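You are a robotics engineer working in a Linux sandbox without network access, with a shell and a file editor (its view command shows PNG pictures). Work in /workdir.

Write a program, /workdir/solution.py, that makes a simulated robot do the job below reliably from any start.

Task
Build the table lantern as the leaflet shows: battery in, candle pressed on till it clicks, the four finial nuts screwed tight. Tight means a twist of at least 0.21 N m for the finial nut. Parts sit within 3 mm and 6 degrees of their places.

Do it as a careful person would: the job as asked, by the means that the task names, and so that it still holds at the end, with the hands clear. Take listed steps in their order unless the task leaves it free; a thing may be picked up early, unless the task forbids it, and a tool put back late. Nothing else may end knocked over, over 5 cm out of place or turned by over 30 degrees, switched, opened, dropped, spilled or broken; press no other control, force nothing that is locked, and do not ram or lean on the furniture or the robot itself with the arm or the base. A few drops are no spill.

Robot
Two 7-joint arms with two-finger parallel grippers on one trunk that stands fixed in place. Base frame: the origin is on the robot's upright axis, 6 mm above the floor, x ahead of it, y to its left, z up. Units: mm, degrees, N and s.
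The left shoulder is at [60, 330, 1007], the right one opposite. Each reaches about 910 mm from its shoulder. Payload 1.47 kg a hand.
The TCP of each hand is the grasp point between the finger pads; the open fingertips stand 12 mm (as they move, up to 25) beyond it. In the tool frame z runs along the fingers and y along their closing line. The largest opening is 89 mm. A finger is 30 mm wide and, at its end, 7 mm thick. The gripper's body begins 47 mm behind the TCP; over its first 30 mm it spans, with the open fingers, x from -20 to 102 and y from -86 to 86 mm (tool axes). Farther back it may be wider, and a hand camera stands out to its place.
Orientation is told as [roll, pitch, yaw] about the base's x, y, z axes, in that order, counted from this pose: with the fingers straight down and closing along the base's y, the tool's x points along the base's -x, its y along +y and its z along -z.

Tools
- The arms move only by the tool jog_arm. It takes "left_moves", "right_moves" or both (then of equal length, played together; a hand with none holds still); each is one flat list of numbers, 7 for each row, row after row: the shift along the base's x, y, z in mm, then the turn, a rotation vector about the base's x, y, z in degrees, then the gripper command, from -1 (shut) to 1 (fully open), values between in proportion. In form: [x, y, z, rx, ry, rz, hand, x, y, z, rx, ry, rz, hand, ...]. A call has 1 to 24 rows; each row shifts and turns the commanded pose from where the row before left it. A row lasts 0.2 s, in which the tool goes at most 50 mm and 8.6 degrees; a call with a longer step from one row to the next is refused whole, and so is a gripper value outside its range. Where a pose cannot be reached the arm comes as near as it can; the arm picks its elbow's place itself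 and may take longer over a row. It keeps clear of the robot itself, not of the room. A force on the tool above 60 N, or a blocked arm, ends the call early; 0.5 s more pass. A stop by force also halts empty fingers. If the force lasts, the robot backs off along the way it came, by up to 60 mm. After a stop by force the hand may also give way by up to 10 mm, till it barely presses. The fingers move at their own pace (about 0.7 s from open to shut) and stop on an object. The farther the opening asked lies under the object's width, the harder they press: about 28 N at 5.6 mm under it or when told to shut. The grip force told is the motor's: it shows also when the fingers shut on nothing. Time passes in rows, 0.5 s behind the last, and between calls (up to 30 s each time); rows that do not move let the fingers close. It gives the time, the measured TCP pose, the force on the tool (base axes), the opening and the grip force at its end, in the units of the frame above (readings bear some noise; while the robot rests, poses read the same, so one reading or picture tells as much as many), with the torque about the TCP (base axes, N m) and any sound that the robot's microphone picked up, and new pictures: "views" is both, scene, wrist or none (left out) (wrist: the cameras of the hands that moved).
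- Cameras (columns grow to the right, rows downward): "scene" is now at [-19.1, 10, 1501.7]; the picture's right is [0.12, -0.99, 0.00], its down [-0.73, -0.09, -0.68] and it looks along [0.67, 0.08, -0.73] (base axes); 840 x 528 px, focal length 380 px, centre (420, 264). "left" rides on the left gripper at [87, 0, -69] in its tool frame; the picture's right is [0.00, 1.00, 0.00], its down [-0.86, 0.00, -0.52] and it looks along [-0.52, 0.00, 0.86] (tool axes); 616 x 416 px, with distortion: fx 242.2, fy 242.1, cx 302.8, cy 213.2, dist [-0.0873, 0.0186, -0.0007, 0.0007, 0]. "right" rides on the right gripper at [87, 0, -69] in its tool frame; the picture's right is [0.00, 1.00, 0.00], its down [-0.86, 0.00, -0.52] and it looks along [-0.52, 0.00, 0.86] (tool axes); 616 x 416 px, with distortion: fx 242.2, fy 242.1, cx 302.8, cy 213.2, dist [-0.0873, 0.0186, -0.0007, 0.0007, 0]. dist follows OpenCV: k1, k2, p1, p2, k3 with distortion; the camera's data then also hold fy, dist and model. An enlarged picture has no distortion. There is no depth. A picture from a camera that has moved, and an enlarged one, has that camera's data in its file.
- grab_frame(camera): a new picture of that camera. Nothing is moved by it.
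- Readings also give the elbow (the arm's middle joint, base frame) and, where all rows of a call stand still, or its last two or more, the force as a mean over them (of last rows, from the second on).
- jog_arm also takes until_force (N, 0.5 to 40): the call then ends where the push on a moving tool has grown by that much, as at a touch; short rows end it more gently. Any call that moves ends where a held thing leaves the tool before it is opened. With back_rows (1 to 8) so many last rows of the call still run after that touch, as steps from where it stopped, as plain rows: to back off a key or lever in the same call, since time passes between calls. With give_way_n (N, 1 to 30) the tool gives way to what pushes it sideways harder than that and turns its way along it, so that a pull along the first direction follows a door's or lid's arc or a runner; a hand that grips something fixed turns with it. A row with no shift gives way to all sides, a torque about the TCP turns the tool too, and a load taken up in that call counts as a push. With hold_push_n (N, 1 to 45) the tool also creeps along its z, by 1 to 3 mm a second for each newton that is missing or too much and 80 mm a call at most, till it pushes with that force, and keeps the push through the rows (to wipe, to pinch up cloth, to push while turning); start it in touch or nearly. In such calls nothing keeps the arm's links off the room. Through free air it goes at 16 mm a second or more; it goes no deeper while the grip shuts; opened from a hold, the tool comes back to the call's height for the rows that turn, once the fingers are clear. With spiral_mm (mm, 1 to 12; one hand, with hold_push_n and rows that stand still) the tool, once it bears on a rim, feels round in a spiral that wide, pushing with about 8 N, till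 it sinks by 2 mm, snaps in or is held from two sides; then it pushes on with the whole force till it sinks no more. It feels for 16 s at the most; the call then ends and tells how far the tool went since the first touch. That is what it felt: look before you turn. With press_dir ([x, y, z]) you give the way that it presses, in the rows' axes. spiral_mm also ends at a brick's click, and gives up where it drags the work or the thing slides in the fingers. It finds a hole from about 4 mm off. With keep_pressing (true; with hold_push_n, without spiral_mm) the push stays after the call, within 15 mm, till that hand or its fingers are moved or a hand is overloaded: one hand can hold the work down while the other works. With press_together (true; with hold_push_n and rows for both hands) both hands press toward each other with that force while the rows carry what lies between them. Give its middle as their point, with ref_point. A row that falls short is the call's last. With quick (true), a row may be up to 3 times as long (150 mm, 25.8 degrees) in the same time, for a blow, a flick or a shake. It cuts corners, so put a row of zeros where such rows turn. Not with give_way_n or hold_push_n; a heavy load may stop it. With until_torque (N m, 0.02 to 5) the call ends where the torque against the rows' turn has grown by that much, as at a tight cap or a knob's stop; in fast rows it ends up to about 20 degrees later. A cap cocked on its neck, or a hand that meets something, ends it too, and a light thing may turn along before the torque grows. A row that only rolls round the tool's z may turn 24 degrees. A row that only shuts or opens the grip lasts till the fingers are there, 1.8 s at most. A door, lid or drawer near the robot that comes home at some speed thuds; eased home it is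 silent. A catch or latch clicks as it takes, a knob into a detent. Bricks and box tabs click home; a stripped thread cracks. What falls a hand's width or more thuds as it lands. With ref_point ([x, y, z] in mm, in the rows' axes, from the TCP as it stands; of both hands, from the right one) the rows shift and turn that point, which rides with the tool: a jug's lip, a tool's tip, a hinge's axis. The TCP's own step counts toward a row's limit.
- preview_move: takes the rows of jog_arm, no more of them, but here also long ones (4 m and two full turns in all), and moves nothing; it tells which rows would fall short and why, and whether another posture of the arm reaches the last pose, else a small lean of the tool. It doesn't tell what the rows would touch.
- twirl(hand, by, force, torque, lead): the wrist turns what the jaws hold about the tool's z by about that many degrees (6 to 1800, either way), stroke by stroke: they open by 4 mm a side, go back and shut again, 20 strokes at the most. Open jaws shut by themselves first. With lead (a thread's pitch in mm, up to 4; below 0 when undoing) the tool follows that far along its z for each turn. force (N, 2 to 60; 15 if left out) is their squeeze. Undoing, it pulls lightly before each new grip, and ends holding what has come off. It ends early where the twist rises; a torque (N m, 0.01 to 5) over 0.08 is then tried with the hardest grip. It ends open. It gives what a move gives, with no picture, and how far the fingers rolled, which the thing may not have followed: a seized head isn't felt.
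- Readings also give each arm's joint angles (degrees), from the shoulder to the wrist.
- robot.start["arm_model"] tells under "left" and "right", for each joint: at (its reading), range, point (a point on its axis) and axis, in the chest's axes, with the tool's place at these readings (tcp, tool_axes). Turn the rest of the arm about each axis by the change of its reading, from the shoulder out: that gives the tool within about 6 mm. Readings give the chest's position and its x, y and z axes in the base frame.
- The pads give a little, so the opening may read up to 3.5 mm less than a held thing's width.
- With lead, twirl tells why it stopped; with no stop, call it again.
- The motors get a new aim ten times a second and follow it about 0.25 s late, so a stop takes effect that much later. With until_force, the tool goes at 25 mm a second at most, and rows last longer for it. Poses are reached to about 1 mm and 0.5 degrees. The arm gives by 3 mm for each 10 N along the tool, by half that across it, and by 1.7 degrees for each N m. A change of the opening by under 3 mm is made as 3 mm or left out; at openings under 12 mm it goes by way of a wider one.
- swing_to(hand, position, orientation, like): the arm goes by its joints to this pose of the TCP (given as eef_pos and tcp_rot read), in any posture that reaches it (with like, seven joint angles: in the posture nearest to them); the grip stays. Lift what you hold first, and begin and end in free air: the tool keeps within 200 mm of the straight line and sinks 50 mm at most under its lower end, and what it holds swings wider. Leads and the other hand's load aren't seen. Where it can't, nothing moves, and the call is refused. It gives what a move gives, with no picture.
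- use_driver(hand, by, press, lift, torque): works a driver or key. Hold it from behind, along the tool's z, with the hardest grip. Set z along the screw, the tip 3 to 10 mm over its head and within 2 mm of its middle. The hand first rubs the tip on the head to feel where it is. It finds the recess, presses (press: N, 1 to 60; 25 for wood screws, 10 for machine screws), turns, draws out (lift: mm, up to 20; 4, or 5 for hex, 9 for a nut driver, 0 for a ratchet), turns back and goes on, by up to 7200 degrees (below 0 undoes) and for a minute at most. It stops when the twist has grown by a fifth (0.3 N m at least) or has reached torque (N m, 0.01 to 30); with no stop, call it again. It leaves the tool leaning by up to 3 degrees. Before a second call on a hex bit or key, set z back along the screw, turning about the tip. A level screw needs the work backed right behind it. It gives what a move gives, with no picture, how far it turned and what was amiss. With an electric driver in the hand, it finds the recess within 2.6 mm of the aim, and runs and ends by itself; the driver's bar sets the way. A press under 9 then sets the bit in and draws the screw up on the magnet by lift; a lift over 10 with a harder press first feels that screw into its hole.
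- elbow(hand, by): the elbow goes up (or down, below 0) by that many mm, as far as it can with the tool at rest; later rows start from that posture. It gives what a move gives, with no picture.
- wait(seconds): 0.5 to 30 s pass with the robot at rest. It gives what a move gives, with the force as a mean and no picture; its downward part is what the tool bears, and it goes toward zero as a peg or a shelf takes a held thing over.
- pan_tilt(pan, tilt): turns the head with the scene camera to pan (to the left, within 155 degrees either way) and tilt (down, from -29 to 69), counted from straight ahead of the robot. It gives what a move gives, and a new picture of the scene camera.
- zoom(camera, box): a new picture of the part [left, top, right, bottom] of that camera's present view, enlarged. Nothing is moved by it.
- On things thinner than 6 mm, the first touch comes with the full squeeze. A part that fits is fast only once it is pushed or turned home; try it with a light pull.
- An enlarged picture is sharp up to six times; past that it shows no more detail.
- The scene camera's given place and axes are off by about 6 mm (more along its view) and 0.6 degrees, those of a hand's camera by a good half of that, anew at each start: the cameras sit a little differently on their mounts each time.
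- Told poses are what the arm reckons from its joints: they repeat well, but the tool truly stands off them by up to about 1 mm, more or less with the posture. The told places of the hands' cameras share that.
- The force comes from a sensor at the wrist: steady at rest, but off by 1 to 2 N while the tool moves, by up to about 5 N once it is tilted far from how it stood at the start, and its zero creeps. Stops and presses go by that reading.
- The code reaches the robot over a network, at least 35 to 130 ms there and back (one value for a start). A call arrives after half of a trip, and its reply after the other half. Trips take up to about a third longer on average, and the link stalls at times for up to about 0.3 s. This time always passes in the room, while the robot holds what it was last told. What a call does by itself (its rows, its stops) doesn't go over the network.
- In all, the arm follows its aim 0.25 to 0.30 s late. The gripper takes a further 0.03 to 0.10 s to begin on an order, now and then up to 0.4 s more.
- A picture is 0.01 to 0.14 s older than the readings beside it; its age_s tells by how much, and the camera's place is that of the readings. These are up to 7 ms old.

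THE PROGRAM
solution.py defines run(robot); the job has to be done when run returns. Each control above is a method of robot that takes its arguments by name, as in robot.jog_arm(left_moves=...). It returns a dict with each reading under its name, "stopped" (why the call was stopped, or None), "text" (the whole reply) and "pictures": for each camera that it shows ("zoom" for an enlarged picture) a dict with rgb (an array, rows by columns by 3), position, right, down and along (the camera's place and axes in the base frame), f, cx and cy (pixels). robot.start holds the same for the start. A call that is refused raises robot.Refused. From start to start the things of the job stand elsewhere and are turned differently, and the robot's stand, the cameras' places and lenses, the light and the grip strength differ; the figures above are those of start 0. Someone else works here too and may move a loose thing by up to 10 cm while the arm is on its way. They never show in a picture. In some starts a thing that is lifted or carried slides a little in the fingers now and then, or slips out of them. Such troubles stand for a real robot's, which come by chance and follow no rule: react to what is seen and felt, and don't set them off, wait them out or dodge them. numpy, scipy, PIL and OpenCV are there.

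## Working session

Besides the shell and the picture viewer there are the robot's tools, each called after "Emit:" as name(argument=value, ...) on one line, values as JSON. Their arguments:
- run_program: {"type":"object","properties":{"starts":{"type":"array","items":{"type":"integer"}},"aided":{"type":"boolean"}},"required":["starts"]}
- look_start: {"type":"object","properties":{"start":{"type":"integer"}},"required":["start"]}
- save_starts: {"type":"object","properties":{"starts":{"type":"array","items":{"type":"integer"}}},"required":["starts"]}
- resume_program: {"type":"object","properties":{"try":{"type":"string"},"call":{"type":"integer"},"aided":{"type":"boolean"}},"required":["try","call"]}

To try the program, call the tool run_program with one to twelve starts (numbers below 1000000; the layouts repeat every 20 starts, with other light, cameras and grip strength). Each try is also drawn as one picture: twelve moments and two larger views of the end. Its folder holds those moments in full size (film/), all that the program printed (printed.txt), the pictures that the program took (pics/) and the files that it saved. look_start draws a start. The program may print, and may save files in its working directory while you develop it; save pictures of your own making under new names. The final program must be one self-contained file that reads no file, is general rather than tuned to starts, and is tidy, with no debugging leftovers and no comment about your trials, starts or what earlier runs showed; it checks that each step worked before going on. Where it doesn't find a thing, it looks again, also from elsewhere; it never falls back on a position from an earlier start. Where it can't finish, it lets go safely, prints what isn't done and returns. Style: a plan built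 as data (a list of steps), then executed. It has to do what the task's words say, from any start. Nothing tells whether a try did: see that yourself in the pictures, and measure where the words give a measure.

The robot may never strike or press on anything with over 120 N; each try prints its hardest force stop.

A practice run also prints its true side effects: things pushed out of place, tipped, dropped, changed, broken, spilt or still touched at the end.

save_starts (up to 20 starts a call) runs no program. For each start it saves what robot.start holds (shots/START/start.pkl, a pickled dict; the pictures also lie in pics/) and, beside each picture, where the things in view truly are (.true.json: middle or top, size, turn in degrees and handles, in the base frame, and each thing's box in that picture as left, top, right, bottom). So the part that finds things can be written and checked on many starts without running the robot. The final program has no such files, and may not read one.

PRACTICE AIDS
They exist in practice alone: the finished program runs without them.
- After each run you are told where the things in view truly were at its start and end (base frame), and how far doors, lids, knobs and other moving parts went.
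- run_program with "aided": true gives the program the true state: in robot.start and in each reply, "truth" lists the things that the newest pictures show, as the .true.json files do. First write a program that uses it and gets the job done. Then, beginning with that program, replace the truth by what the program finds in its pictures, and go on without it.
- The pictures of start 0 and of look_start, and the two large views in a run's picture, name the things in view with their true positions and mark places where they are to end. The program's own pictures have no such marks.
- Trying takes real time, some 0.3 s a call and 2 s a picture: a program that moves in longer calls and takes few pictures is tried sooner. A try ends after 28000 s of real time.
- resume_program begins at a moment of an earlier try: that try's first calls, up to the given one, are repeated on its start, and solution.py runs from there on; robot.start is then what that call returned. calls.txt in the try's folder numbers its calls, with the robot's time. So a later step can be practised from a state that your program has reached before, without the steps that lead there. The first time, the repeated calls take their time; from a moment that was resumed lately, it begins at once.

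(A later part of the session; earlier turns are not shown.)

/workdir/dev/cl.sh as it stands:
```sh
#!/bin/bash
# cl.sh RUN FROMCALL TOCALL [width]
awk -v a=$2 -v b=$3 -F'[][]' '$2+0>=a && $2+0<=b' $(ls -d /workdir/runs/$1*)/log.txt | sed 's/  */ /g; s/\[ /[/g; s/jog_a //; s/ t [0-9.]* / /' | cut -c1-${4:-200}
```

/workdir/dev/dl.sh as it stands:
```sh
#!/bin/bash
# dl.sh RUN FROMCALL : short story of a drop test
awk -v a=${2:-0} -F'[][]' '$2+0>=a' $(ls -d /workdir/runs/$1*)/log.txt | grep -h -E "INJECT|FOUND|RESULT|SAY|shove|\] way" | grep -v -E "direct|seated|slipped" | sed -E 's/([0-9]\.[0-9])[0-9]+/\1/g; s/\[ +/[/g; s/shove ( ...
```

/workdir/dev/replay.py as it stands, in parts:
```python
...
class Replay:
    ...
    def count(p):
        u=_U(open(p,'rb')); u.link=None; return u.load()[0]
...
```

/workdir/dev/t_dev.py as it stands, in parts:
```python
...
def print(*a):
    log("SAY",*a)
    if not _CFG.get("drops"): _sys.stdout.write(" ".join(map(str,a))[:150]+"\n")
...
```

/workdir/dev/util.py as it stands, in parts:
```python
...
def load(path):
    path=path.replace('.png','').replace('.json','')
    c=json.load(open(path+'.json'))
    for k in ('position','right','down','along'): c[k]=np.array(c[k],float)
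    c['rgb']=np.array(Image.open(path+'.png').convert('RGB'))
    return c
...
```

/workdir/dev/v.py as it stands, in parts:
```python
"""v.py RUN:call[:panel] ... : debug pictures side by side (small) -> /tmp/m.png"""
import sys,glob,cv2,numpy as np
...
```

```bash
cd /workdir/dev; cat src/65_push.py
```

```text
# ---------------------------------------------------------------- pushing a part to where it can be gripped

STRIDE = 5.0
PINCH = 3.0         # N, about what makes the rack slide
DRIFT = 35.0        # a store that has slid this far is not pushed against any more
STANCES = ((90, 0), (-90, 0), (0, 44), (180, 44), (0, 0), (180, 0))     # roll against the push, and opening
SLANTS = [(0, 0), (0, 15), (0, 35), (20, 0), (-20, 0), (20, 20), (-20, 20), (35, 0), (-35, 0), (0, 55)]   # sideways, outward


class Relief:
    """The heights of the things on the table, as seen from above."""
    CORNER, CELL, CELLS = np.array([300.0, -760.0]), 2.0, (340, 760)

    def __init__(self, things):
        self.heights = np.zeros(self.CELLS, np.float32)
        for index in range(self.CELLS[0]):
            cells = np.c_[np.full(self.CELLS[1], index), np.arange(self.CELLS[1])]
            starts, rays = np.c_[self.CORNER + self.CELL * cells, np.full(len(cells), 2000)], np.tile(-UP, (len(cells), 1))
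            self.heights[index] = 2000 - np.min([thing.hits(starts, rays) for thing in things], axis=0, initial=2000)
        self.swollen = cv2.dilate(self.heights, np.ones((3, 3)))

    def lifts(self, points, offsets, wary=False):
        """How far the points, moved by each offset, have to be raised to rest on the things; wary keeps them clear of steps."""
        cells = (points[:, :2] + np.asarray(offsets)[:, None, :2] - self.CORNER) / self.CELL
        xs, ys = np.moveaxis(np.clip(np.round(cells), 0, np.subtract(self.CELLS, 1)).astype(int), -1, 0)
        return ((self.swollen if wary else self.heights)[xs, ys] - points[:, 2]).max(1)


def underside(body, pitch, inset=0):
    """Points of the body as seen from below, without the outermost inset rows."""
    low, high = body.corners.min(0) - pitch, body.corners.max(0) + pitch
    xs, ys = np.mgrid[low[0]:high[0]:pitch, low[1]:high[1]:pitch]
    zs = body.hits(np.c_[xs.ravel(), ys.ravel(), 0 * xs.ravel()], np.tile(UP, (xs.size, 1))).reshape(xs.shape)
    return np.dstack([xs, ys, zs])[cv2.erode(np.isfinite(zs).astype(np.uint8), np.ones((2 * inset + 1,) * 2)) > 0]


@dataclass
class Stance:
    """A hand behind a part, with its fingertips at height 0. They bear on the part between its sole and its brim."""
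    hand: Hand
    opening: float
    tool: np.ndarray
    sole: float
    brim: float
    keen: bool      # the fingers lead with their square sides, at their lowest edge

    @cached_property
    def below(self):
        body = self.hand.body(self.tool, self.opening)
        skin = carry(self.tool, body.shape.skin)
        return np.r_[underside(body, 5), skin[skin[:, 2] < 45]]


@dataclass
class Push:
    """A straight push of a part that has been moved by offset. With a side, it rears a board up against a wall at its end."""
    offset: np.ndarray
    yaw: float
    length: float
    side: float = 0.0
    reared: np.ndarray = None
    stance: Stance = None
    height: float = 0.0

    @property
    def toward(self):
        return carry(turn(z=self.yaw), (1, 0, 0))

    def arc(self, height):
        """The way of the board's free edge from this height up, as seen from the foot of the wall."""
        angles = np.linspace(np.arcsin(np.clip(height / self.side, 0, 1)), np.pi / 2, 9)
        return self.side * (np.outer(np.sin(angles), UP) - np.outer(np.cos(angles), self.toward))


class Pusher:
    """Finds the shortest series of pushes after which a part can be gripped. A steep board is pushed lengthwise at its foot."""

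    def __init__(self, job, part):
        self.job, self.part, self.relief = job, part, Relief(job.things(part))
        self.skin, self.below = carry(part.pose, part.shape.skin), underside(part, 1.5, inset=1)
        self.walls = [store for name, store in job.stores.items() if norm(store.place - job.origins[name]) < DRIFT]
        self.board = part.kind.store == "rack"
        self.steep = self.board and abs(part.pose[2, 1]) < 0.6
        self.yaws = [yaw_of(thing.pose) + angle for thing in (*job.stores.values(), job.lantern)
                     for angle in range(0, 360, 45 if thing is job.lantern else 90)]
        if self.steep:
            self.yaws = [heading(part.pose[:3, 1]) + angle for angle in (-90, 90)]
            self.skin, self.below = (points[points[:, 2] < points[:, 2].min() + 26] for points in (self.skin, self.below))

    def inside(self, offsets):
        return carry(inv(self.job.table.pose), self.part.middle + offsets)[..., 0]

    @lru_cache
    def stances(self, yaw):
        part, found = self.part, []
        frame = upright(*self.skin.mean(0)[:2], 0, yaw)
        xs, ys, zs = carry(inv(frame), self.skin).T
        lanes = (0, -10, 10, -14, 14) if self.steep else (0,)
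        for lane, (aside, out), (roll, opening), hand in itertools.product(lanes, SLANTS, STANCES, self.job.hands_for(part.middle)):
            tool = turn(*carry(turn(z=wrap(yaw, 90)), (aside, -out, 0))) @ pointing(yaw + roll)
            fingers = carry(inv(turn(z=yaw)) @ tool, hand_shape(opening).skin)
            lowest = fingers[:, 2].min()
            tips = fingers[fingers[:, 2] < lowest + 4]
            ahead = np.abs(ys - lane) < np.ptp(tips[:, 1]) / 2 + (-3 if self.steep else 3)
            if not ahead.any() or np.ptp(ys) < opening + 25 * (opening > 0) or opening and abs(tool[2, 1]) > 0.03:
                continue
            near = fingers[fingers[:, 2] < lowest + np.ptp(zs[ahead]) + 1]
            tool = shift(*carry(frame, (xs[ahead].min() - 4 - near[:, 0].max(), lane - tips[:, 1].mean(), -lowest))) @ tool
            rear = zs[ahead & (xs < xs[ahead].min() + 6)]
            if abs(hand.roll(tool)) < ROLL_LIMIT and hand.body(shift(z=rear.min()) @ tool, opening).gap([part], 1) == 1:
                keen = roll % 180 == 0 and tips[tips[:, 2] < lowest + 1, 0].max() > tips[:, 0].max() - 1.5
                found.append(Stance(hand, opening, tool, rear.min(), rear.max() - 2.5, keen))
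        return found

    def pushes(self, offset):
        """The pushes for which the part itself has room."""
        lengths = np.arange(0, 91, STRIDE)
        for yaw in self.yaws:
            if not offset.any() and sum(abs(wrap(yaw - tried)) < 20 for tried in self.part.balked) > 1:
                continue
            offsets = offset + np.outer(lengths, carry(turn(z=yaw), (1, 0, 0)))
            brink = BRINK if self.board and not self.part.stands else min(self.inside(offset), 70)
            blocked = (np.diff(self.relief.lifts(self.below, offsets)) > 1.5) | (self.inside(offsets[1:]) < brink)
            room = lengths[np.argmax(np.r_[blocked, True])]
            yield from (Push(offset, yaw, length) for length in {15, 30, 60, room} if 15 <= length <= room)
            if self.board and not self.steep:
                yield from self.rearings(offset, yaw, room)

    def rearings(self, offset, yaw, room):
        """The push that rears the board up, if a side of the rack or the tray stands square across its way."""
        part, kind = self.part, self.part.kind
        floor = self.skin[:, 2].min() + np.diff(self.relief.lifts(self.below, [0 * offset, offset]))[0]
        frame = upright(*(part.middle + offset)[:2], floor, yaw)
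        starts, rays = carry(frame, [(0, y, z) for y in (-25, 0, 25) for z in (3, 7)]), np.tile(frame[:3, 0], (6, 1))
        walls = np.min([store.hits(starts, rays) for store in self.walls], axis=0, initial=1000)
        half = carry(inv(frame), self.skin + offset)[:, 0].max()
        if half - 4 < walls.max() < half + room + 2 * STRIDE and np.ptp(walls) < 0.5:
            sideways = abs(part.pose[:3, 0] @ frame[:3, 0]) > 0.71
            side = np.ptp(kind.shape.corners, axis=0)[0 if sideways else 2]
            reared = frame @ upright(walls[0] - 2.5, 0, side / 2, 90) @ turn(y=90 * sideways) @ shift(z=-kind.height / 2)
            yield Push(offset, yaw, max(walls[0] + half - side, 0), side, reared)

    def equip(self, push):
        """Gives the push a stance and a height at which the hand has room all the way; tells whether there is one."""
        offsets = push.offset + np.outer(np.linspace(0, push.length + 4, int(push.length / STRIDE) + 2), push.toward)
        levels = np.minimum.accumulate(self.relief.lifts(self.below, offsets)) - self.relief.lifts(self.below, 0 * offsets[:1])
        for stance in self.stances(push.yaw):
            rough = shift(*offsets[0] + (stance.sole + levels[0]) * UP) @ stance.tool
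            if push.side and not stance.keen or not stance.hand.reaches(rough):
                continue
            height = max(self.relief.lifts(stance.below, offsets, wary=True).max() + 1.2, stance.sole + levels[-1] - 9 * (push.side > 0))
            route = np.r_[offsets[[0, -1]], offsets[-1] + push.arc(1)[1:] - push.arc(1)[0] if push.side else np.zeros((0, 3))]
            if (height < stance.brim + levels[-1] and (self.relief.lifts(stance.below, route, wary=True) < height + route[:, 2]).all()
                    and all(stance.hand.reaches(shift(*offset + height * UP) @ stance.tool) for offset in route)):
                push.stance, push.height = stance, height
                return True
        return False

    def first_push(self):
        job, part, order, visited = self.job, self.part, itertools.count(), {(0, 0)}
        queue = [(0, next(order), 0, None, None)]
        while queue and len(visited) < (500 if part.kind is PANEL else 150):
            _, _, cost, push, first = heapq.heappop(queue)
            end = push.offset + push.length * push.toward if push else np.zeros(3)
            if push:
                cell = tuple(np.round(end[:2] / 14))
                if not push.side and cell in visited or not self.equip(push):
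                    continue
                pose = push.reared if push.side else shift(*end + self.relief.lifts(self.below, [end])[0] * UP) @ part.pose
                hopeless = part.kind is PANEL and abs(pose[2, 1]) > 0.9 and self.inside(end) > BRINK + 10
                if not hopeless and any(any_ways(job, part, pose)):
                    log("push to", end, cost, len(visited), push.side)
                    if first.length > 30 and self.skin[:, 2].min() > job.table.place[2] + PLATE + 4:
                        first.length, first.side = 30, 0        # it may tip off the ribs, so it is looked at again soon
                    return first
                if push.side:
                    continue
                visited.add(cell)
            for step in self.pushes(end):
                total = cost + 50 + step.length
                heapq.heappush(queue, (total - 150 * (step.side == part.kind.height), next(order), total, step, first or step))
        return None


def rear_up(hand, toward, arc):
    """Raises a board along the arc, keeping it pinched between the foot of the wall and a fingertip set low on its edge."""
    def pinch(here, there):
        strut = here / norm(here)
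        excess = min((hand.force - hand.tare) @ strut - PINCH, PINCH)
        hand.jog([np.r_[there - here + 0.4 * excess * strut, 0, 0, 0] / 2] * 2)

    hand.jog([np.r_[ahead * toward + up * UP, 0, 0, 0] for ahead, up in ((-2, 0), (0, -3.2), (0, 0), (2.5, 0), (1.5, 0.5))])
    for _ in range(3):
        pinch(arc[0], arc[0])
    end = hand.pose[:3, 3] + 1.02 * (arc[-1] - arc[0])
    for here, there in zip(arc, arc[1:]):
        pinch(here, there)
    hand.jog([np.r_[(end - hand.pose[:3, 3]) * (1, 1, 0), 0, 0, 0] / 3] * 3)
    hand.move(12 * UP, 1)


def shove(job, part, push):
    """Pushes the part with the fingertips, which first feel for what is under them, and finds it again."""
    hand, tool = job.use(push.stance.hand), shift(z=push.height) @ push.stance.tool
    log("shove", hand.side, push.stance.opening, to_vector(tool), push.yaw, push.length, push.side, push.height - job.table.place[2])
    before, square = part.middle, np.abs(np.cross(UP, push.toward) @ part.pose[:3, :3]).max() > 0.96
    hand.travel(hand.eased(shift(z=part.corners[:, 2].max() + 30 - push.height) @ tool, (0, 0, 25)), job.things(), push.stance.opening)
    if not hand.follow([shift(z=5) @ tool], 4, until_force=5):
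        lift = hand.pose[2, 3] + 1.5 - tool[2, 3] if hand.follow([shift(z=-4) @ tool], 1, until_force=3) else 0
        hand.follow([shift(z=lift) @ tool])
        hand.tare = hand.force
        hand.move((push.length + 4 + 5 * (push.side > 0)) * push.toward, 2, until_force=5)
        gone = (hand.pose - tool)[:3, 3] @ push.toward - 4
        if push.side and square and gone > push.length - 4:
            floor = Body(part.shape, push.reared).corners[:, 2].min()
            rear_up(hand, push.toward, push.arc(max(push.height + lift - 1.5, push.stance.sole) - floor))
            part.pose = push.reared
        else:
            hand.move(2 * UP - 4 * push.toward)
            part.pose = shift(*gone * push.toward) @ part.pose
    job.lose(part)
    take_stock(job)
    if norm(part.middle - before) < 6:
        hand.failures.append(tool)
        part.balked += (push.yaw,)
    else:
        part.balked = ()
```

```bash
cd /workdir/dev; grep -n "REFUSED" ../runs/059_start34/log.txt | cut -c1-100 | head -20; ./dl.sh 059_start34 | tail -30
```

```text
1178:[1302] REFUSED swing_to it found no way there; nothing moved
1179:[1303] REFUSED swing_to it found no way there; nothing moved
1184:[1310] REFUSED swing_to it found no way there; nothing moved
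1185:[1311] REFUSED swing_to it found no way there; nothing moved
1190:[1318] REFUSED swing_to it found no way there; nothing moved
1191:[1319] REFUSED swing_to it found no way there; nothing moved
1196:[1326] REFUSED swing_to it found no way there; nothing moved
1197:[1327] REFUSED swing_to it found no way there; nothing moved
1202:[1334] REFUSED swing_to it found no way there; nothing moved
1203:[1335] REFUSED swing_to it found no way there; nothing moved
[815] SAY 3: the does not go in
[1275] way left [-19.1 0. 16.9 0. 90. 0. ] 
[1294] SAY finial nut 4 tight: the finial nut met something on its way down
[1303] SAY finial nut 4 tight: swing_to was refused: it found no way there; nothing moved
[1492] SAY The lantern is built.
```

```bash
cd /workdir/dev; ./cl.sh 059_start34 1275 1350 170 | grep -v "track\|best\|fit " | head -60
```

```text
[1275] way left [-19.12 0. 16.92 0. 90. 0. ] 
[1276] . l 1 [0. 0. 5.] [592.3, 161.2, 1047.5] [-0.2, 24.9, 162.2] F [0.3, -0.6, -0.9] w 88.9 
[1277] . l 1 [0. 0. 0.] [592.4, 161.2, 1047.6] [-0.3, 24.9, 162.2] F [0.3, -0.5, -0.9] w 35.5 
[1278] . l 24 [130.9 126.1 -146.9] [721.8, 286.8, 899.8] [0.3, -0.1, 41.6] F [0.3, -0.2, -0.8] w 35.5 
[1279] . l 1 [0. 0. -37.4] [722.6, 286.3, 862.9] [0.2, -0.1, 41.7] F [0.3, -0.5, -0.9] w 35.5 
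[1284] . l 17 [2.1 2.8 -81. ] {'until_force': 5} [725.0, 289.1, 782.1] [-0.1, 1.0, 41.2] F [0.6, -0.5, -0.8] w 35.5 
[1285] . l 1 [0. 0. 0.] [724.9, 289.1, 781.3] [-0.1, 1.0, 41.2] F [0.2, -0.5, -0.8] w 35.5 
[1286] . l 1 [0. 0. 0.] [724.9, 289.1, 781.2] [-0.1, 1.0, 41.2] F [0.2, -0.5, -0.7] w 22.2 
[1287] . l 3 [0. 0. 14.] [724.3, 288.0, 795.3] [-0.1, 1.0, 41.2] F [0.1, -0.5, -1.3] w 22.2 
[1288] . l 24 [-123.1 0.5 31.7] [599.9, 289.0, 828.1] [-53.1, 44.2, 119.8] F [0.1, -0.5, -1.3] w 22.2 
[1289] . l 10 [-48.2 0.2 -29.1] [551.5, 289.4, 800.0] [-126.7, 89.4, 55.7] F [-1.4, -0.5, 3.9] w 22.2 
[1294] . l 7 [2.1 -0.9 -24.1] {'until_force': 5} [552.2, 289.2, 800.0] [-142.7, 89.5, 39.7] F [-0.3, -0.9, -0.3] w 22.2 STOP 2 (left hand): on the row's line, as far alon
[1294] SAY finial nut 4 tight: the finial nut met something on its way down
[1295] . l 10 [0. 0. 185.9] {'until_force': 12} [551.4, 288.5, 986.1] [-76.9, 89.7, 105.5] F [-0.1, -0.6, -1.5] w 22.2 
[1300] . l 12 [11.8 3.7 -179.4] [554.1, 288.4, 945.5] [-15.2, 82.2, 162.1] F [0.0, -0.7, -1.5] w 22.2 left hand out of reach, approached as far as the arm can: row 3 (row
[1301] . l 23 [-144.1 141.6 151.5] [451.6, 388.8, 1051.2] [37.5, -12.9, -109.2] F [-0.2, -0.6, -1.3] w 22.2 left hand out of reach, approached as far as the arm can: row 
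[1302] REFUSED swing_to it found no way there; nothing moved
[1303] REFUSED swing_to it found no way there; nothing moved
[1303] SAY finial nut 4 tight: swing_to was refused: it found no way there; nothing moved
[1308] . l 24 [77.6 5. -202.8] [502.7, 390.9, 916.7] [43.3, 24.9, 174.9] F [0.4, -0.6, -1.2] w 22.2 left hand out of reach, approached as far as the arm can: row 17 (row 
[1309] . l 18 [-92.7 39.1 180.3] [445.0, 414.9, 1025.7] [31.5, -24.4, -126.5] F [0.2, -0.4, -1.3] w 22.2 left hand out of reach, approached as far as the arm can: row 12 
[1310] REFUSED swing_to it found no way there; nothing moved
[1311] REFUSED swing_to it found no way there; nothing moved
[1311] SAY finial nut 4 tight: swing_to was refused: it found no way there; nothing moved
[1316] . l 24 [99.9 -19.7 -213.2] [463.3, 408.8, 984.4] [42.3, -11.9, -151.7] F [0.4, -0.7, -1.1] w 22.2 left hand out of reach, approached as far as the arm can: row 5 (
[1317] . l 12 [-53.3 21.2 112.6] [444.4, 417.0, 1022.4] [31.5, -25.7, -128.2] F [0.0, -0.4, -1.1] w 22.2 left hand out of reach, approached as far as the arm can: row 5 (
[1318] REFUSED swing_to it found no way there; nothing moved
[1319] REFUSED swing_to it found no way there; nothing moved
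[1319] SAY finial nut 4 tight: swing_to was refused: it found no way there; nothing moved
[1324] . l 21 [84.7 -9.2 -225.4] [510.7, 409.4, 846.4] [45.8, 64.9, -135.6] F [-0.2, -0.5, -1.4] w 22.2 left hand out of reach, approached as far as the arm can: row 16 (
[1325] . l 21 [-100.7 20.6 250.6] [452.9, 421.4, 991.5] [42.1, -5.3, -112.4] F [0.2, -0.5, -1.3] w 22.2 left hand out of reach, approached as far as the arm can: row 13 (
[1326] REFUSED swing_to it found no way there; nothing moved
[1327] REFUSED swing_to it found no way there; nothing moved
[1327] SAY finial nut 4 tight: swing_to was refused: it found no way there; nothing moved
[1332] . l 18 [76.5 -13. -194.3] [507.9, 411.7, 856.2] [55.3, 61.0, -123.6] F [0.0, -0.6, -1.4] w 22.2 left hand out of reach, approached as far as the arm can: row 13 (r
[1333] . l 21 [-97.9 18.3 240.8] [452.3, 422.0, 991.6] [43.2, -4.8, -110.8] F [-0.1, -0.5, -1.3] w 22.2 left hand out of reach, approached as far as the arm can: row 12 (
[1334] REFUSED swing_to it found no way there; nothing moved
[1335] REFUSED swing_to it found no way there; nothing moved
[1335] SAY finial nut 4 tight: swing_to was refused: it found no way there; nothing moved
[1340] . l 18 [76.9 -14. -194.6] [529.2, 408.2, 798.0] [-109.7, 89.5, 72.6] F [-0.1, -0.7, -1.4] w 22.2 
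[1345] . l 6 [-1. -0.4 -20.3] {'until_force': 5} [528.1, 408.0, 777.1] [-11.3, 88.1, 170.9] F [-0.1, -0.7, -1.6] w 22.2 
[1346] . l 1 [0. 0. 0.] [528.0, 407.8, 777.1] [-11.8, 88.1, 170.4] F [-0.1, -0.7, -1.5] w 22.2 
[1346] aimed [-0.02 -0.14 3.21 0.04 0.06 0.02]
[1347] . l 7 [0. 0. -8.2] {'until_force': 3.5} [528.3, 407.9, 775.4] [-12.0, 88.1, 170.3] F [0.1, -0.5, -0.8] w 22.2 STOP 5 (left hand): on the row's line, as far along a
[1347] lower -5 [-0.32 -0.26 1.51 0.03 0.06 0.12] [0.2 0.2 0.7]
[1348] . l 1 [0. 0. 0.] [528.3, 407.9, 775.4] [-12.3, 88.1, 169.9] F [0.0, -0.6, -1.1] w 35.1 
[1348] way left [0. -0. 27.92 180. 0. 0. ] direct
[1349] . l 14 [16.4 0.7 87.9] [544.4, 409.3, 863.0] [-0.1, -0.2, -177.7] F [0.0, -0.4, -0.7] w 35.1 
```

```bash
cd /workdir/dev; cat > /tmp/j.py <<'E'
import pickle,sys,numpy as np
np.set_printoptions(precision=1,suppress=True,linewidth=200)
f=open(sys.argv[1]+'/rec.pkl','rb'); i=-1; a,b=int(sys.argv[2]),int(sys.argv[3]); side=sys.argv[4]
while True:
    try: n,kw,r=pickle.load(f)
    except EOFError: break
    i+=1
    if i==0: 
        m=r['arm_model'][side]; print({k:np.array(v).round(2).tolist() for k,v in m.items()})
    if a<=i<=b and n in('jog_arm','swing_to') and 'refused' not in r:
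        print(i,n,r[side+'_joint angles'],r[side+'_elbow'],[l[:330] for l in r['text'].split('\n') if 'out of reach' in l] if i in(1300,1301) else '')
    if i>b: break
E
python3 /tmp/j.py ../runs/059_start34 1276 1349 left
```

```text
Traceback (most recent call last):
  File "/tmp/j.py", line 9, in <module>
    m=r['arm_model'][side]; print({k:np.array(v).round(2).tolist() for k,v in m.items()})
                                     ~~~~~~~~~~~~~~~~~^^^
numpy._core._exceptions._UFuncOutputCastingError: Cannot cast ufunc 'multiply' output from dtype('float64') to dtype('bool') with casting rule 'same_kind'
```

```bash
cd /workdir/dev; sed -n 1,95p src/10_geometry.py | grep -A1 "^def \|^[A-Z]" | grep -v "^--" | cut -c1-150
```

```text
UP = np.array([0.0, 0.0, 1.0])
DOWN = np.diag([1.0, -1.0, -1.0, 1.0])

def shift(x=0.0, y=0.0, z=0.0):
    pose = np.eye(4)
def turn(x=0.0, y=0.0, z=0.0):
    pose = np.eye(4)
def turn_at(height, **angles):
    return shift(z=height) @ turn(**angles) @ shift(z=-height)
def from_vector(vector):
    return shift(*vector[:3]) @ turn(*vector[3:])
def to_vector(pose):
    return np.r_[pose[:3, 3], Rotation.from_matrix(pose[:3, :3]).as_rotvec(degrees=True)]
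def upright(x, y, z, yaw=0.0):
    return shift(x, y, z) @ turn(z=yaw)
def carry(pose, points):
    return np.asarray(points, float) @ pose[:3, :3].T + pose[:3, 3]
def yaw_of(pose):
    return np.degrees(np.arctan2(pose[1, 0], pose[0, 0]))
def tilt_of(pose):
    return np.degrees(np.arccos(np.clip(pose[2, 2], -1, 1)))
def wrap(angle, period=360.0):
    return (angle + period / 2) % period - period / 2
def step_between(start, end):
    """The shift and the rotation vector, in the base's axes, that lead from one pose to another."""
def stepped(pose, step):
    moved = turn(*step[3:]) @ pose
def heading(vector):
    return np.degrees(np.arctan2(vector[1], vector[0]))
def lever(points):
    """How points move for each mm and degree of a small step of their frame."""
```

```bash
cd /workdir/dev; sed -i 's/print({k:np.array(v).round(2).tolist() for k,v in m.items()})/print(m)/' /tmp/j.py; python3 /tmp/j.py ../runs/059_start34 1276 1349 left
```

```text
{'at': [69.37, -35.0, -39.64, 123.54, -21.57, 85.06, -142.94], 'range': [[-175.0, 175.0], [-116.0, 118.0], [-175.0, 175.0], [-3.0, 181.0], [-175.0, 175.0], [-95.0, 178.0], [-175.0, 175.0]], 'point': [[60.0, 330.0, 0.0], [60.0, 330.0, 0.0], [0.8, 487.3, 240.0], [43.8, 468.1, 263.2], [338.0, 281.1, 306.1], [338.0, 281.1, 306.1], [398.7, 235.2, 209.2]], 'axis': [[0.0, 0.0, -1.0], [0.9359, 0.3523, 0.0], [0.202, -0.5368, -0.8192], [0.5366, 0.7604, -0.3659], [-0.7945, 0.6013, 0.0846], [0.6035, 0.7973, 0.0004], [-0.0015, 0.0006, 1.0]], 'slides': [False, False, False, False, False, False, False], 'tcp': [398.9, 235.1, 59.4], 'tool_axes': [[-1.0, 0.0011, -0.0015], [0.0011, 1.0, -0.0006], [0.0015, -0.0006, -1.0]]}
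1276 jog_arm [-21.7, -3.1, 38.7, 115.5, 2.8, 42.1, -2.0] [95.1, 309.0, 1301.9] 
1277 jog_arm [-21.7, -3.1, 38.7, 115.4, 2.8, 42.1, -2.0] [95.1, 309.0, 1301.9] 
1278 jog_arm [-18.9, 49.5, 40.0, 64.5, -30.5, 76.0, -120.4] [307.0, 379.0, 1166.9] 
1279 jog_arm [-20.3, 52.1, 41.2, 67.6, -33.4, 71.9, -118.7] [312.0, 385.9, 1156.1] 
1284 jog_arm [-19.9, 58.6, 38.4, 69.2, -35.2, 64.2, -118.9] [326.1, 391.9, 1123.9] 
1285 jog_arm [-19.9, 58.7, 38.4, 69.2, -35.2, 64.1, -118.9] [327.1, 391.8, 1124.0] 
1286 jog_arm [-19.9, 58.7, 38.4, 69.2, -35.2, 64.1, -118.9] [327.1, 391.8, 1124.0] 
1287 jog_arm [-20.0, 57.4, 38.8, 69.1, -34.6, 65.4, -119.0] [323.9, 391.0, 1130.0] 
1288 jog_arm [-34.5, 20.3, 39.5, 138.8, -164.5, 41.6, 119.5] [194.1, 381.0, 1268.1] 
1289 jog_arm [-12.8, 35.7, 18.8, 152.4, -175.1, 98.0, 169.2] [270.3, 360.1, 1215.9] 
1294 jog_arm [-12.9, 35.7, 19.0, 152.3, -174.9, 97.9, 169.4] [270.3, 360.1, 1215.9] 
1295 jog_arm [-4.1, -11.5, 14.2, 157.6, -165.3, 56.6, 174.4] [52.0, 317.1, 1303.9] 
1300 jog_arm [9.1, -7.1, -3.1, 155.6, -175.5, 51.1, 175.2] [76.0, 330.0, 1304.1] ['left hand out of reach, approached as far as the arm can: row 3 (row 3: joint 5, 7 at its end (1 is at the shoulder); short by 8.0 mm and 2.0 degrees)']
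1301 jog_arm [-130.9, -42.7, 69.8, 123.2, -103.5, -94.7, 175.3] [219.1, 222.1, 1234.9] ['left hand out of reach, approached as far as the arm can: row 17 (row 17: joint 6, 7 at its end (1 is at the shoulder); short by 8.0 mm and 5.0 degrees)']
1308 jog_arm [-175.3, -46.9, 127.1, 102.3, -104.7, -94.7, 88.7] [298.1, 353.0, 1184.0] 
1309 jog_arm [-166.9, -29.0, 115.1, 102.2, -123.1, -94.6, 175.3] [227.9, 340.1, 1252.9] 
1316 jog_arm [-175.5, -34.6, 125.9, 101.1, -119.2, -94.4, 145.4] [254.0, 357.1, 1231.0] 
1317 jog_arm [-171.8, -28.8, 121.2, 100.4, -124.8, -94.8, 175.6] [229.1, 351.0, 1251.1] 
1324 jog_arm [-175.2, -45.7, 151.6, 153.3, -24.3, -94.4, 31.1] [303.1, 335.1, 1178.0] 
1325 jog_arm [-174.7, 3.4, 134.1, 128.5, -128.6, -49.7, 175.5] [81.9, 366.0, 1302.1] 
1332 jog_arm [-175.4, -44.1, 152.5, 154.9, -22.1, -95.0, 36.6] [298.0, 335.0, 1185.0] 
1333 jog_arm [-175.5, 5.5, 134.8, 130.5, -128.0, -47.2, 175.3] [71.7, 366.0, 1302.1] 
1340 jog_arm [-58.7, 80.7, 34.0, 139.5, -40.0, -93.9, -49.6] [239.0, 567.9, 1011.0] 
1345 jog_arm [-67.5, 88.7, 37.8, 139.5, -43.9, -86.3, -58.4] [202.0, 589.1, 972.0] 
1346 jog_arm [-67.4, 88.6, 37.7, 139.5, -43.9, -86.3, -58.3] [202.0, 589.1, 972.0] 
1347 jog_arm [-72.6, 92.8, 39.9, 140.1, -45.9, -82.2, -63.4] [178.8, 597.1, 952.0] 
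1348 jog_arm [-72.5, 92.8, 39.9, 140.1, -45.9, -82.2, -63.4] [178.8, 597.1, 952.0] 
1349 jog_arm [-5.9, 11.6, -3.4, 120.8, 0.8, 47.8, -7.6] [169.1, 345.0, 1282.9] 
```

```bash
cd /workdir; awk '$1>=780 {printf "%s:%s ",$1,substr($4,1,1)}' runs/058_start37/calls.txt; echo; cat > dev/pp.py <<'E'
"""pp.py RUN n n n ...: a sheet of the program's own pictures -> /tmp/m.png"""
import sys,glob,cv2,numpy as np,json
d=glob.glob('/workdir/runs/'+sys.argv[1]+'*')[0]; ims=[]
for n in sys.argv[2:]:
    f=glob.glob(d+'/pics/%03d_*.png'%int(n))[0]; im=cv2.resize(cv2.imread(f),(430,290)); im=(255*(im/255.)**.7).astype(np.uint8)
    cv2.putText(im,n,(5,18),0,.6,(0,255,0),2); ims.append(im)
while len(ims)%3: ims.append(0*ims[0])
cv2.imwrite('/tmp/m.png',np.concatenate([np.concatenate(ims[i:i+3],1) for i in range(0,len(ims),3)],0))
E
ls runs/058_start37/pics | grep png | sort -n | tail -75 | cut -d_ -f1 | tr '\n' ' '
```

```text
780:j 781:j 782:w 783:z 784:j 785:w 786:z 787:w 788:z 789:z 790:z 791:j 792:j 793:j 794:w 795:z 796:z 797:z 798:j 799:j 800:j 801:j 802:j 803:w 804:z 805:z 806:z 807:j 808:j 809:w 810:z 811:z 812:z 813:j 814:w 815:z 816:z 817:z 818:j 819:j 820:w 821:z 822:z 823:z 824:j 825:w 826:z 827:z 828:z 829:j 830:j 831:w 832:z 833:z 834:z 835:j 836:w 837:z 838:z 839:z 840:j 841:j 842:w 843:z 844:z 845:z 846:j 847:w 848:z 849:z 850:z 851:j 852:j 853:w 854:z 855:z 856:z 857:j 858:w 859:z 860:z 861:z 862:j 863:j 864:w 865:z 866:z 867:z 868:j 869:w 870:z 871:z 872:z 873:j 874:j 875:w 876:z 877:z 878:z 879:j 880:w 881:z 882:z 883:z 884:j 885:j 886:w 887:z 888:z 889:z 890:j 891:w 892:z 893:z 894:z 895:j 896:j 897:w 898:z 899:z 900:z 901:j 902:w 903:z 904:z 905:z 906:j 907:j 908:j 909:w 910:z 911:z 912:z 913:j 914:j 915:j 916:s 917:j 
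828 830 831 832 834 835 836 840 843 846 847 848 853 854 855 862 863 864 868 869 870 873 874 875 879 880 881 884 885 886 891 892 893 896 897 898 902 903 904 907 908 909 913 914 915 918 919 920 924 925 926 929 930 931 936 937 938 941 942 943 947 948 949 952 953 954 958 959 960 963 964 965 970 971 972 
```

```bash
cd /workdir; python3 dev/pp.py 058_start37 843 853 854 862 863 864 873 884 970
```

```text
(no output)
```

View /tmp/m.png

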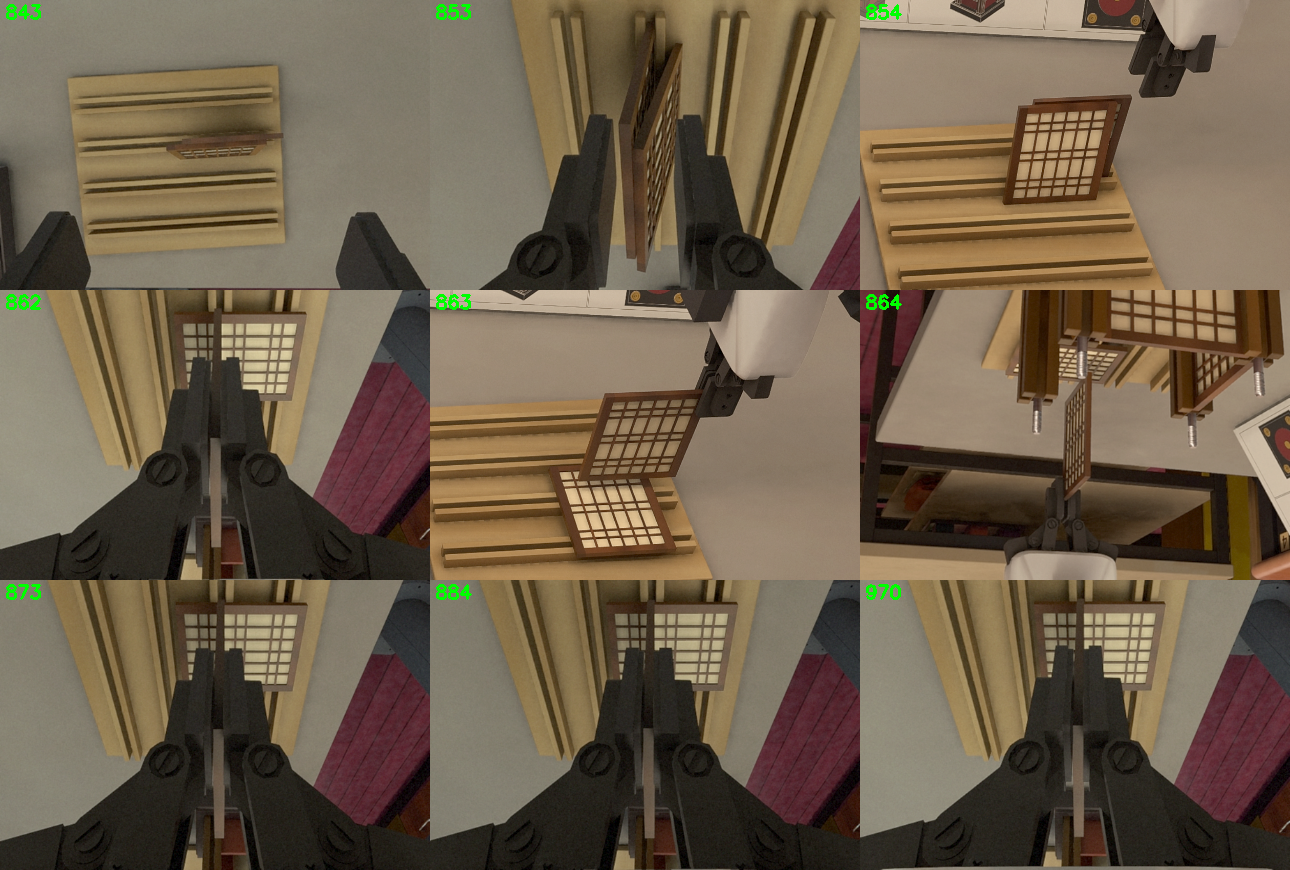

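```bash
cd /workdir; a=$(ls runs/058_start33/pics | grep png | sort -n | tail -5 | cut -d_ -f1 | head -3); python3 dev/pp.py 058_start33 $a; cp /tmp/m.png /tmp/m1.png; b=$(ls runs/058_start36/pics | grep png | sort -n | tail -5 | cut -d_ -f1 | head -3); python3 dev/pp.py 058_start36 $b; python3 -c "
import cv2,numpy as np
cv2.imwrite('/tmp/m.png',np.concatenate([cv2.imread('/tmp/m1.png'),cv2.imread('/tmp/m.png')],0))"; awk '$1>=950 {printf "%s",substr($4,1,1); if($1%50==0) printf "(%s)",$1}' runs/058_start33/calls.txt | sed 's/wzzz/V/g; s/wz/v/g'; echo; awk '$1>=640 {printf "%s",substr($4,1,1); if($1%100==0) printf "(%s)",$1}' runs/058_start36/calls.txt | sed 's/wzzz/V/g; s/wz/v/g'
```

```text
z(950)jjjjjjjjjjjjjjjVjVjVjjjjjVjVjjjjjjj(1000)jVjjVjjttjjjjjjjjVjjjVjjjVjjjVjj(1050)jjjjjjjjjjjjjjVjVjjVjjjjjjjjsjVVvz(1100)zVjjvjvVVVjsVjjvjvVjjsVv(1150)zzVVjjvjvVjjsVVVVjjvjvvz(1200)zjjsVVVVjjvjvVjjsVVVV(1250)jjvjvVjjsVVVVjjvjvVjjsVv(1300)zzVVjjvjvVjjsVVVVjjvjvvz(1350)zjjsVVVVjjvjvVjjjs
jsjVVVVVjjvjvVjjjjjjjjjsjVVVV(700)VjjvjvVjjjjjjjjjjjjjjjjjjjjjjsjVVVVVjjvjvVjjjjjjjjjjjjjjjjjjjjjjsjVv(800)zzVVVjjvjvVjjjjjjjjjjjjjjjjjjjjjjsjVVVVVjjvjvVjjjjjjjjjjjjjjjjjjjj(900)jjsjVVVVVjjvjvVjjjjjjjjjsjVVVVVjjvjvVjjjjjjjjjjjjjjjjjjjjjjs(1000)jVVVVVjjvjvVjjjjjjjjjjsjVVVVVjjvjvVjjjjjjjjjjjjjjjjjjjjjjsjw(1100)zzzVVVVjjvjvVjjjjjjjjjjjjjjjjjjjjjjsjVVVVVjjvjvVjjjjjjjjjjjjjjj(1200)jjjjjjjsjVVVVVjjvjvVjjjjjjjjjjjjjjjjjjjjjjsjVVVVVjjvjvVjjsv(1300)zzVVVVjjvjvVjjsVVVVVjjvjvVjjsVVVVVjjvjvVjjs(1400)VVVVVjjvjvVjjsVVVVVjjvjvVjjsVVVVVjjvjvVj(1500)jsVVVVVjjvjvVjjsVVVVVjjvjvVjjjs
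```

View /tmp/m.png

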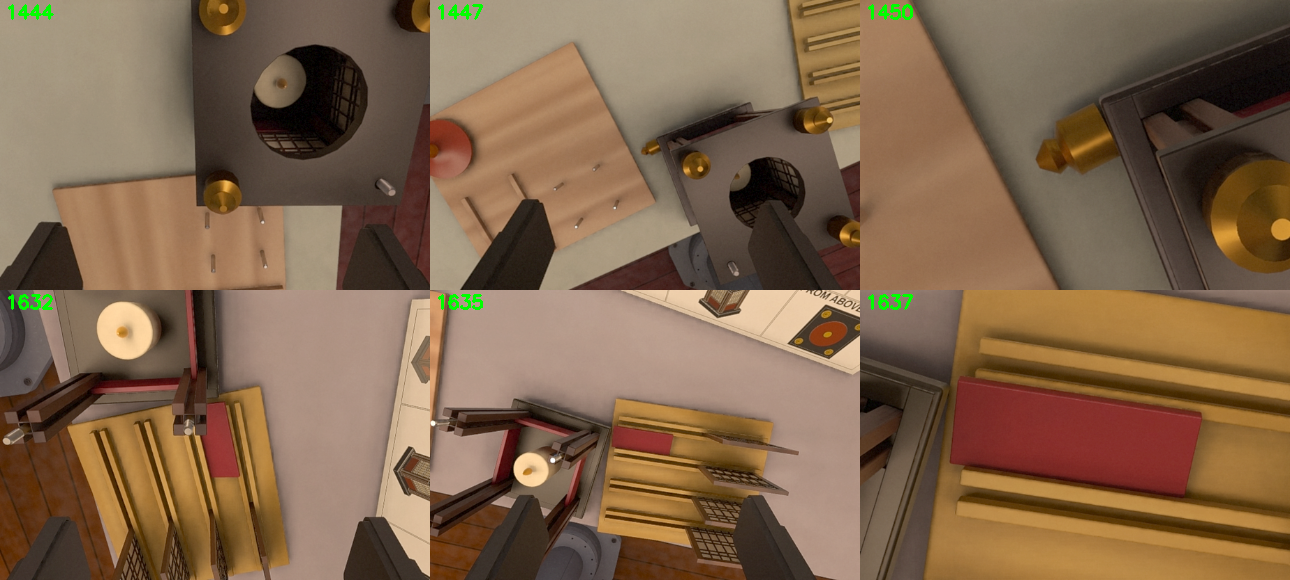

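```bash
cd /workdir; cat > dev/finds.py <<'E'
"""finds.py RUN: picture numbers of the close views at the end of each search_area (pattern wz j wz wzzz)"""
import sys,glob,re
d=glob.glob('/workdir/runs/'+sys.argv[1]+'*')[0]
c=''.join(l.split()[3][0] for l in open(d+'/calls.txt'))
z=sorted(int(f.split('/')[-1].split('_')[0]) for f in glob.glob(d+'/pics/*_zoom.png'))
k=int(sys.argv[2]) if len(sys.argv)>2 else 0
print(*[z[c[:m.end()].count('z')-3+k] for m in re.finditer('wzj+wzwzzz',c)])
E
python3 dev/finds.py 058_start36; python3 dev/pp.py 058_start36 $(python3 dev/finds.py 058_start36 | cut -d' ' -f1-12); cat dev/o_why.py; cat dev/o_mc.py; sed -n 1,200p dev/src/20_kit.py | grep -n -i "rack\|skirt\|^BASE\|TRAY" | cut -c1-220
```

```text
670 726 770 826 883 939 995 1038 1094 1137 1193 1249 1305 1361 1396 1430 1465 1499 1534 1568 1603 1637
import replay; from o_lib import *
replay._PICS[0]=False
run,step=sys.argv[1].split(':')
job=state(run,int(step))[1]; replay._mend(job); replay._JOB[0]=job
part=job.loose[-1]; z=job.table.place[2]
w=lambda *a: sys.stdout.write(' '.join(map(str,a))+'\n')
w('part',part.middle-z*UP,part.pose[2,:3],'low',part.corners[:,2].min()-z,'lantern',to_vector(job.lantern.pose).round(1),to_vector(job.stores['rack'].pose).round(0),'table',job.table.place.round())
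P=Pusher(job,part)
for yaw in (0,180): w(yaw,P.relief.lifts(P.below,np.outer(np.arange(0,90,5),carry(turn(z=yaw),(1,0,0)))).round(1))
w([(round(p.yaw),int(p.length),int(p.side),P.equip(p),len(P.stances(p.yaw))) for p in P.pushes(np.zeros(3))])
w([(round(y),[(round(s.sole-z),round(s.brim-z)) for s in P.stances(y)[:1]]) for y in P.yaws])
# offline: recovery plans for a round part dropped at random places.  o_mc.py RUN:STATE seed count [only indices]
import replay; from o_lib import *; from o_plan import route
import time
replay._PICS[0]=False
run,step=sys.argv[1].split(':'); dice=np.random.default_rng(int(sys.argv[2])); only=list(map(int,sys.argv[4:]))
for n in range(int(sys.argv[3])):
    job=state(run,int(step))[1]; replay._mend(job); replay._JOB[0]=job; replay._LOG[0]=open('/dev/null','w')
    part=job.loose[-1]; kind=part.kind
    job.loose=[p for p in job.loose if p is part or min(norm(p.place-(job.stores[p.kind.store].pose@h)[:3,3]) for h in p.kind.homes)<8]
    for h in job.hands: h.failures=[]
    while True:
        xy=dice.normal((730,170),(110,130)); yaw=dice.uniform(0,360); up=dice.random()<0.4
        pose=shift(*xy,job.table.place[2])@(np.eye(4) if up else kind.lying(yaw))
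        fl=floor_under(job.things(part),carry(pose,kind.shape.skin))
        if np.ptp(fl)>1 or not 0<=fl[0]-job.table.place[2]+2<15: continue
        part.pose=shift(z=fl[0]-job.table.place[2])@pose
        if Body(kind.shape,shift(z=2)@part.pose).gap(job.things(part),2)>0.5: break
    if only and n not in only: continue
    t=time.time(); desc='%d %s %s'%(n,xy.round(),'up' if up else 'yaw %d'%yaw)
    try: r=route(job,kind,kind.seats[0],[part])[0]
    except Exception as e:
        import traceback; r=traceback.format_exc()[-600:]
    sys.stdout.write('%s: %s %.0fs\n'%(desc,r,time.time()-t)); sys.stdout.flush()
4:PLATE = 10.0        # thickness of the tray and of the rack
47:def tray_shape():
56:def rack_shape():
69:    store: str          # "tray" or "rack"
100:        if not (self.topples or self.store == "rack"):
106:        faces = [(spin, np.eye(4), sides, 6 if self.store == "rack" else 3) for spin in self.symmetries]
136:BASE = base_shape()
138:TRAY = tray_shape()
139:RACK = rack_shape()
141:               "tray", [shift(117.4, 14.5, PLATE)], [shift(z=30)],
145:              "tray", [shift(52.4, 14.5, PLATE)], [shift(z=30)],
149:            "tray", [shift(x, y, PLATE) for x, y in PINS], [shift(x, y, 26) for x, y in RODS],
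152:SKIRT = Kind("skirt board", board_shape(36), 2,
153:             "rack", [upright(x, 62, PLATE, 90) for x in SLOTS], [upright(x, y, 30, yaw) for x, y, yaw in SIDES],
156:             "rack", [upright(x, -62, PLATE, 90) for x in SLOTS], [upright(x, y, 66, yaw) for x, y, yaw in SIDES],
160:             "tray", [shift(-57.6, 78, PLATE + 8)], [shift(z=166)],
164:           "tray", [shift(x, y, PLATE) for x in (41.4, 101.4) for y in (-116, -56)], [shift(x, y, 176) for x, y in RODS],
168:            "tray", [shift(92.4, 102, PLATE)], [shift(z=168)],
170:KINDS = [BATTERY, CANDLE, POST, SKIRT, PANEL, FRAME, NUT, ROOF]
175:    """The tray or the rack with all its parts at home, as one shape."""
192:        return tilt_of(self.pose) < (15 if self.kind.store == "rack" and abs(self.pose[2, 0]) < 0.06 else 4.5)
199:        return 4, 4, 0.5, 3 * (self.kind.store == "rack"), 0, 5 * (self.kind.fold > 0)
```

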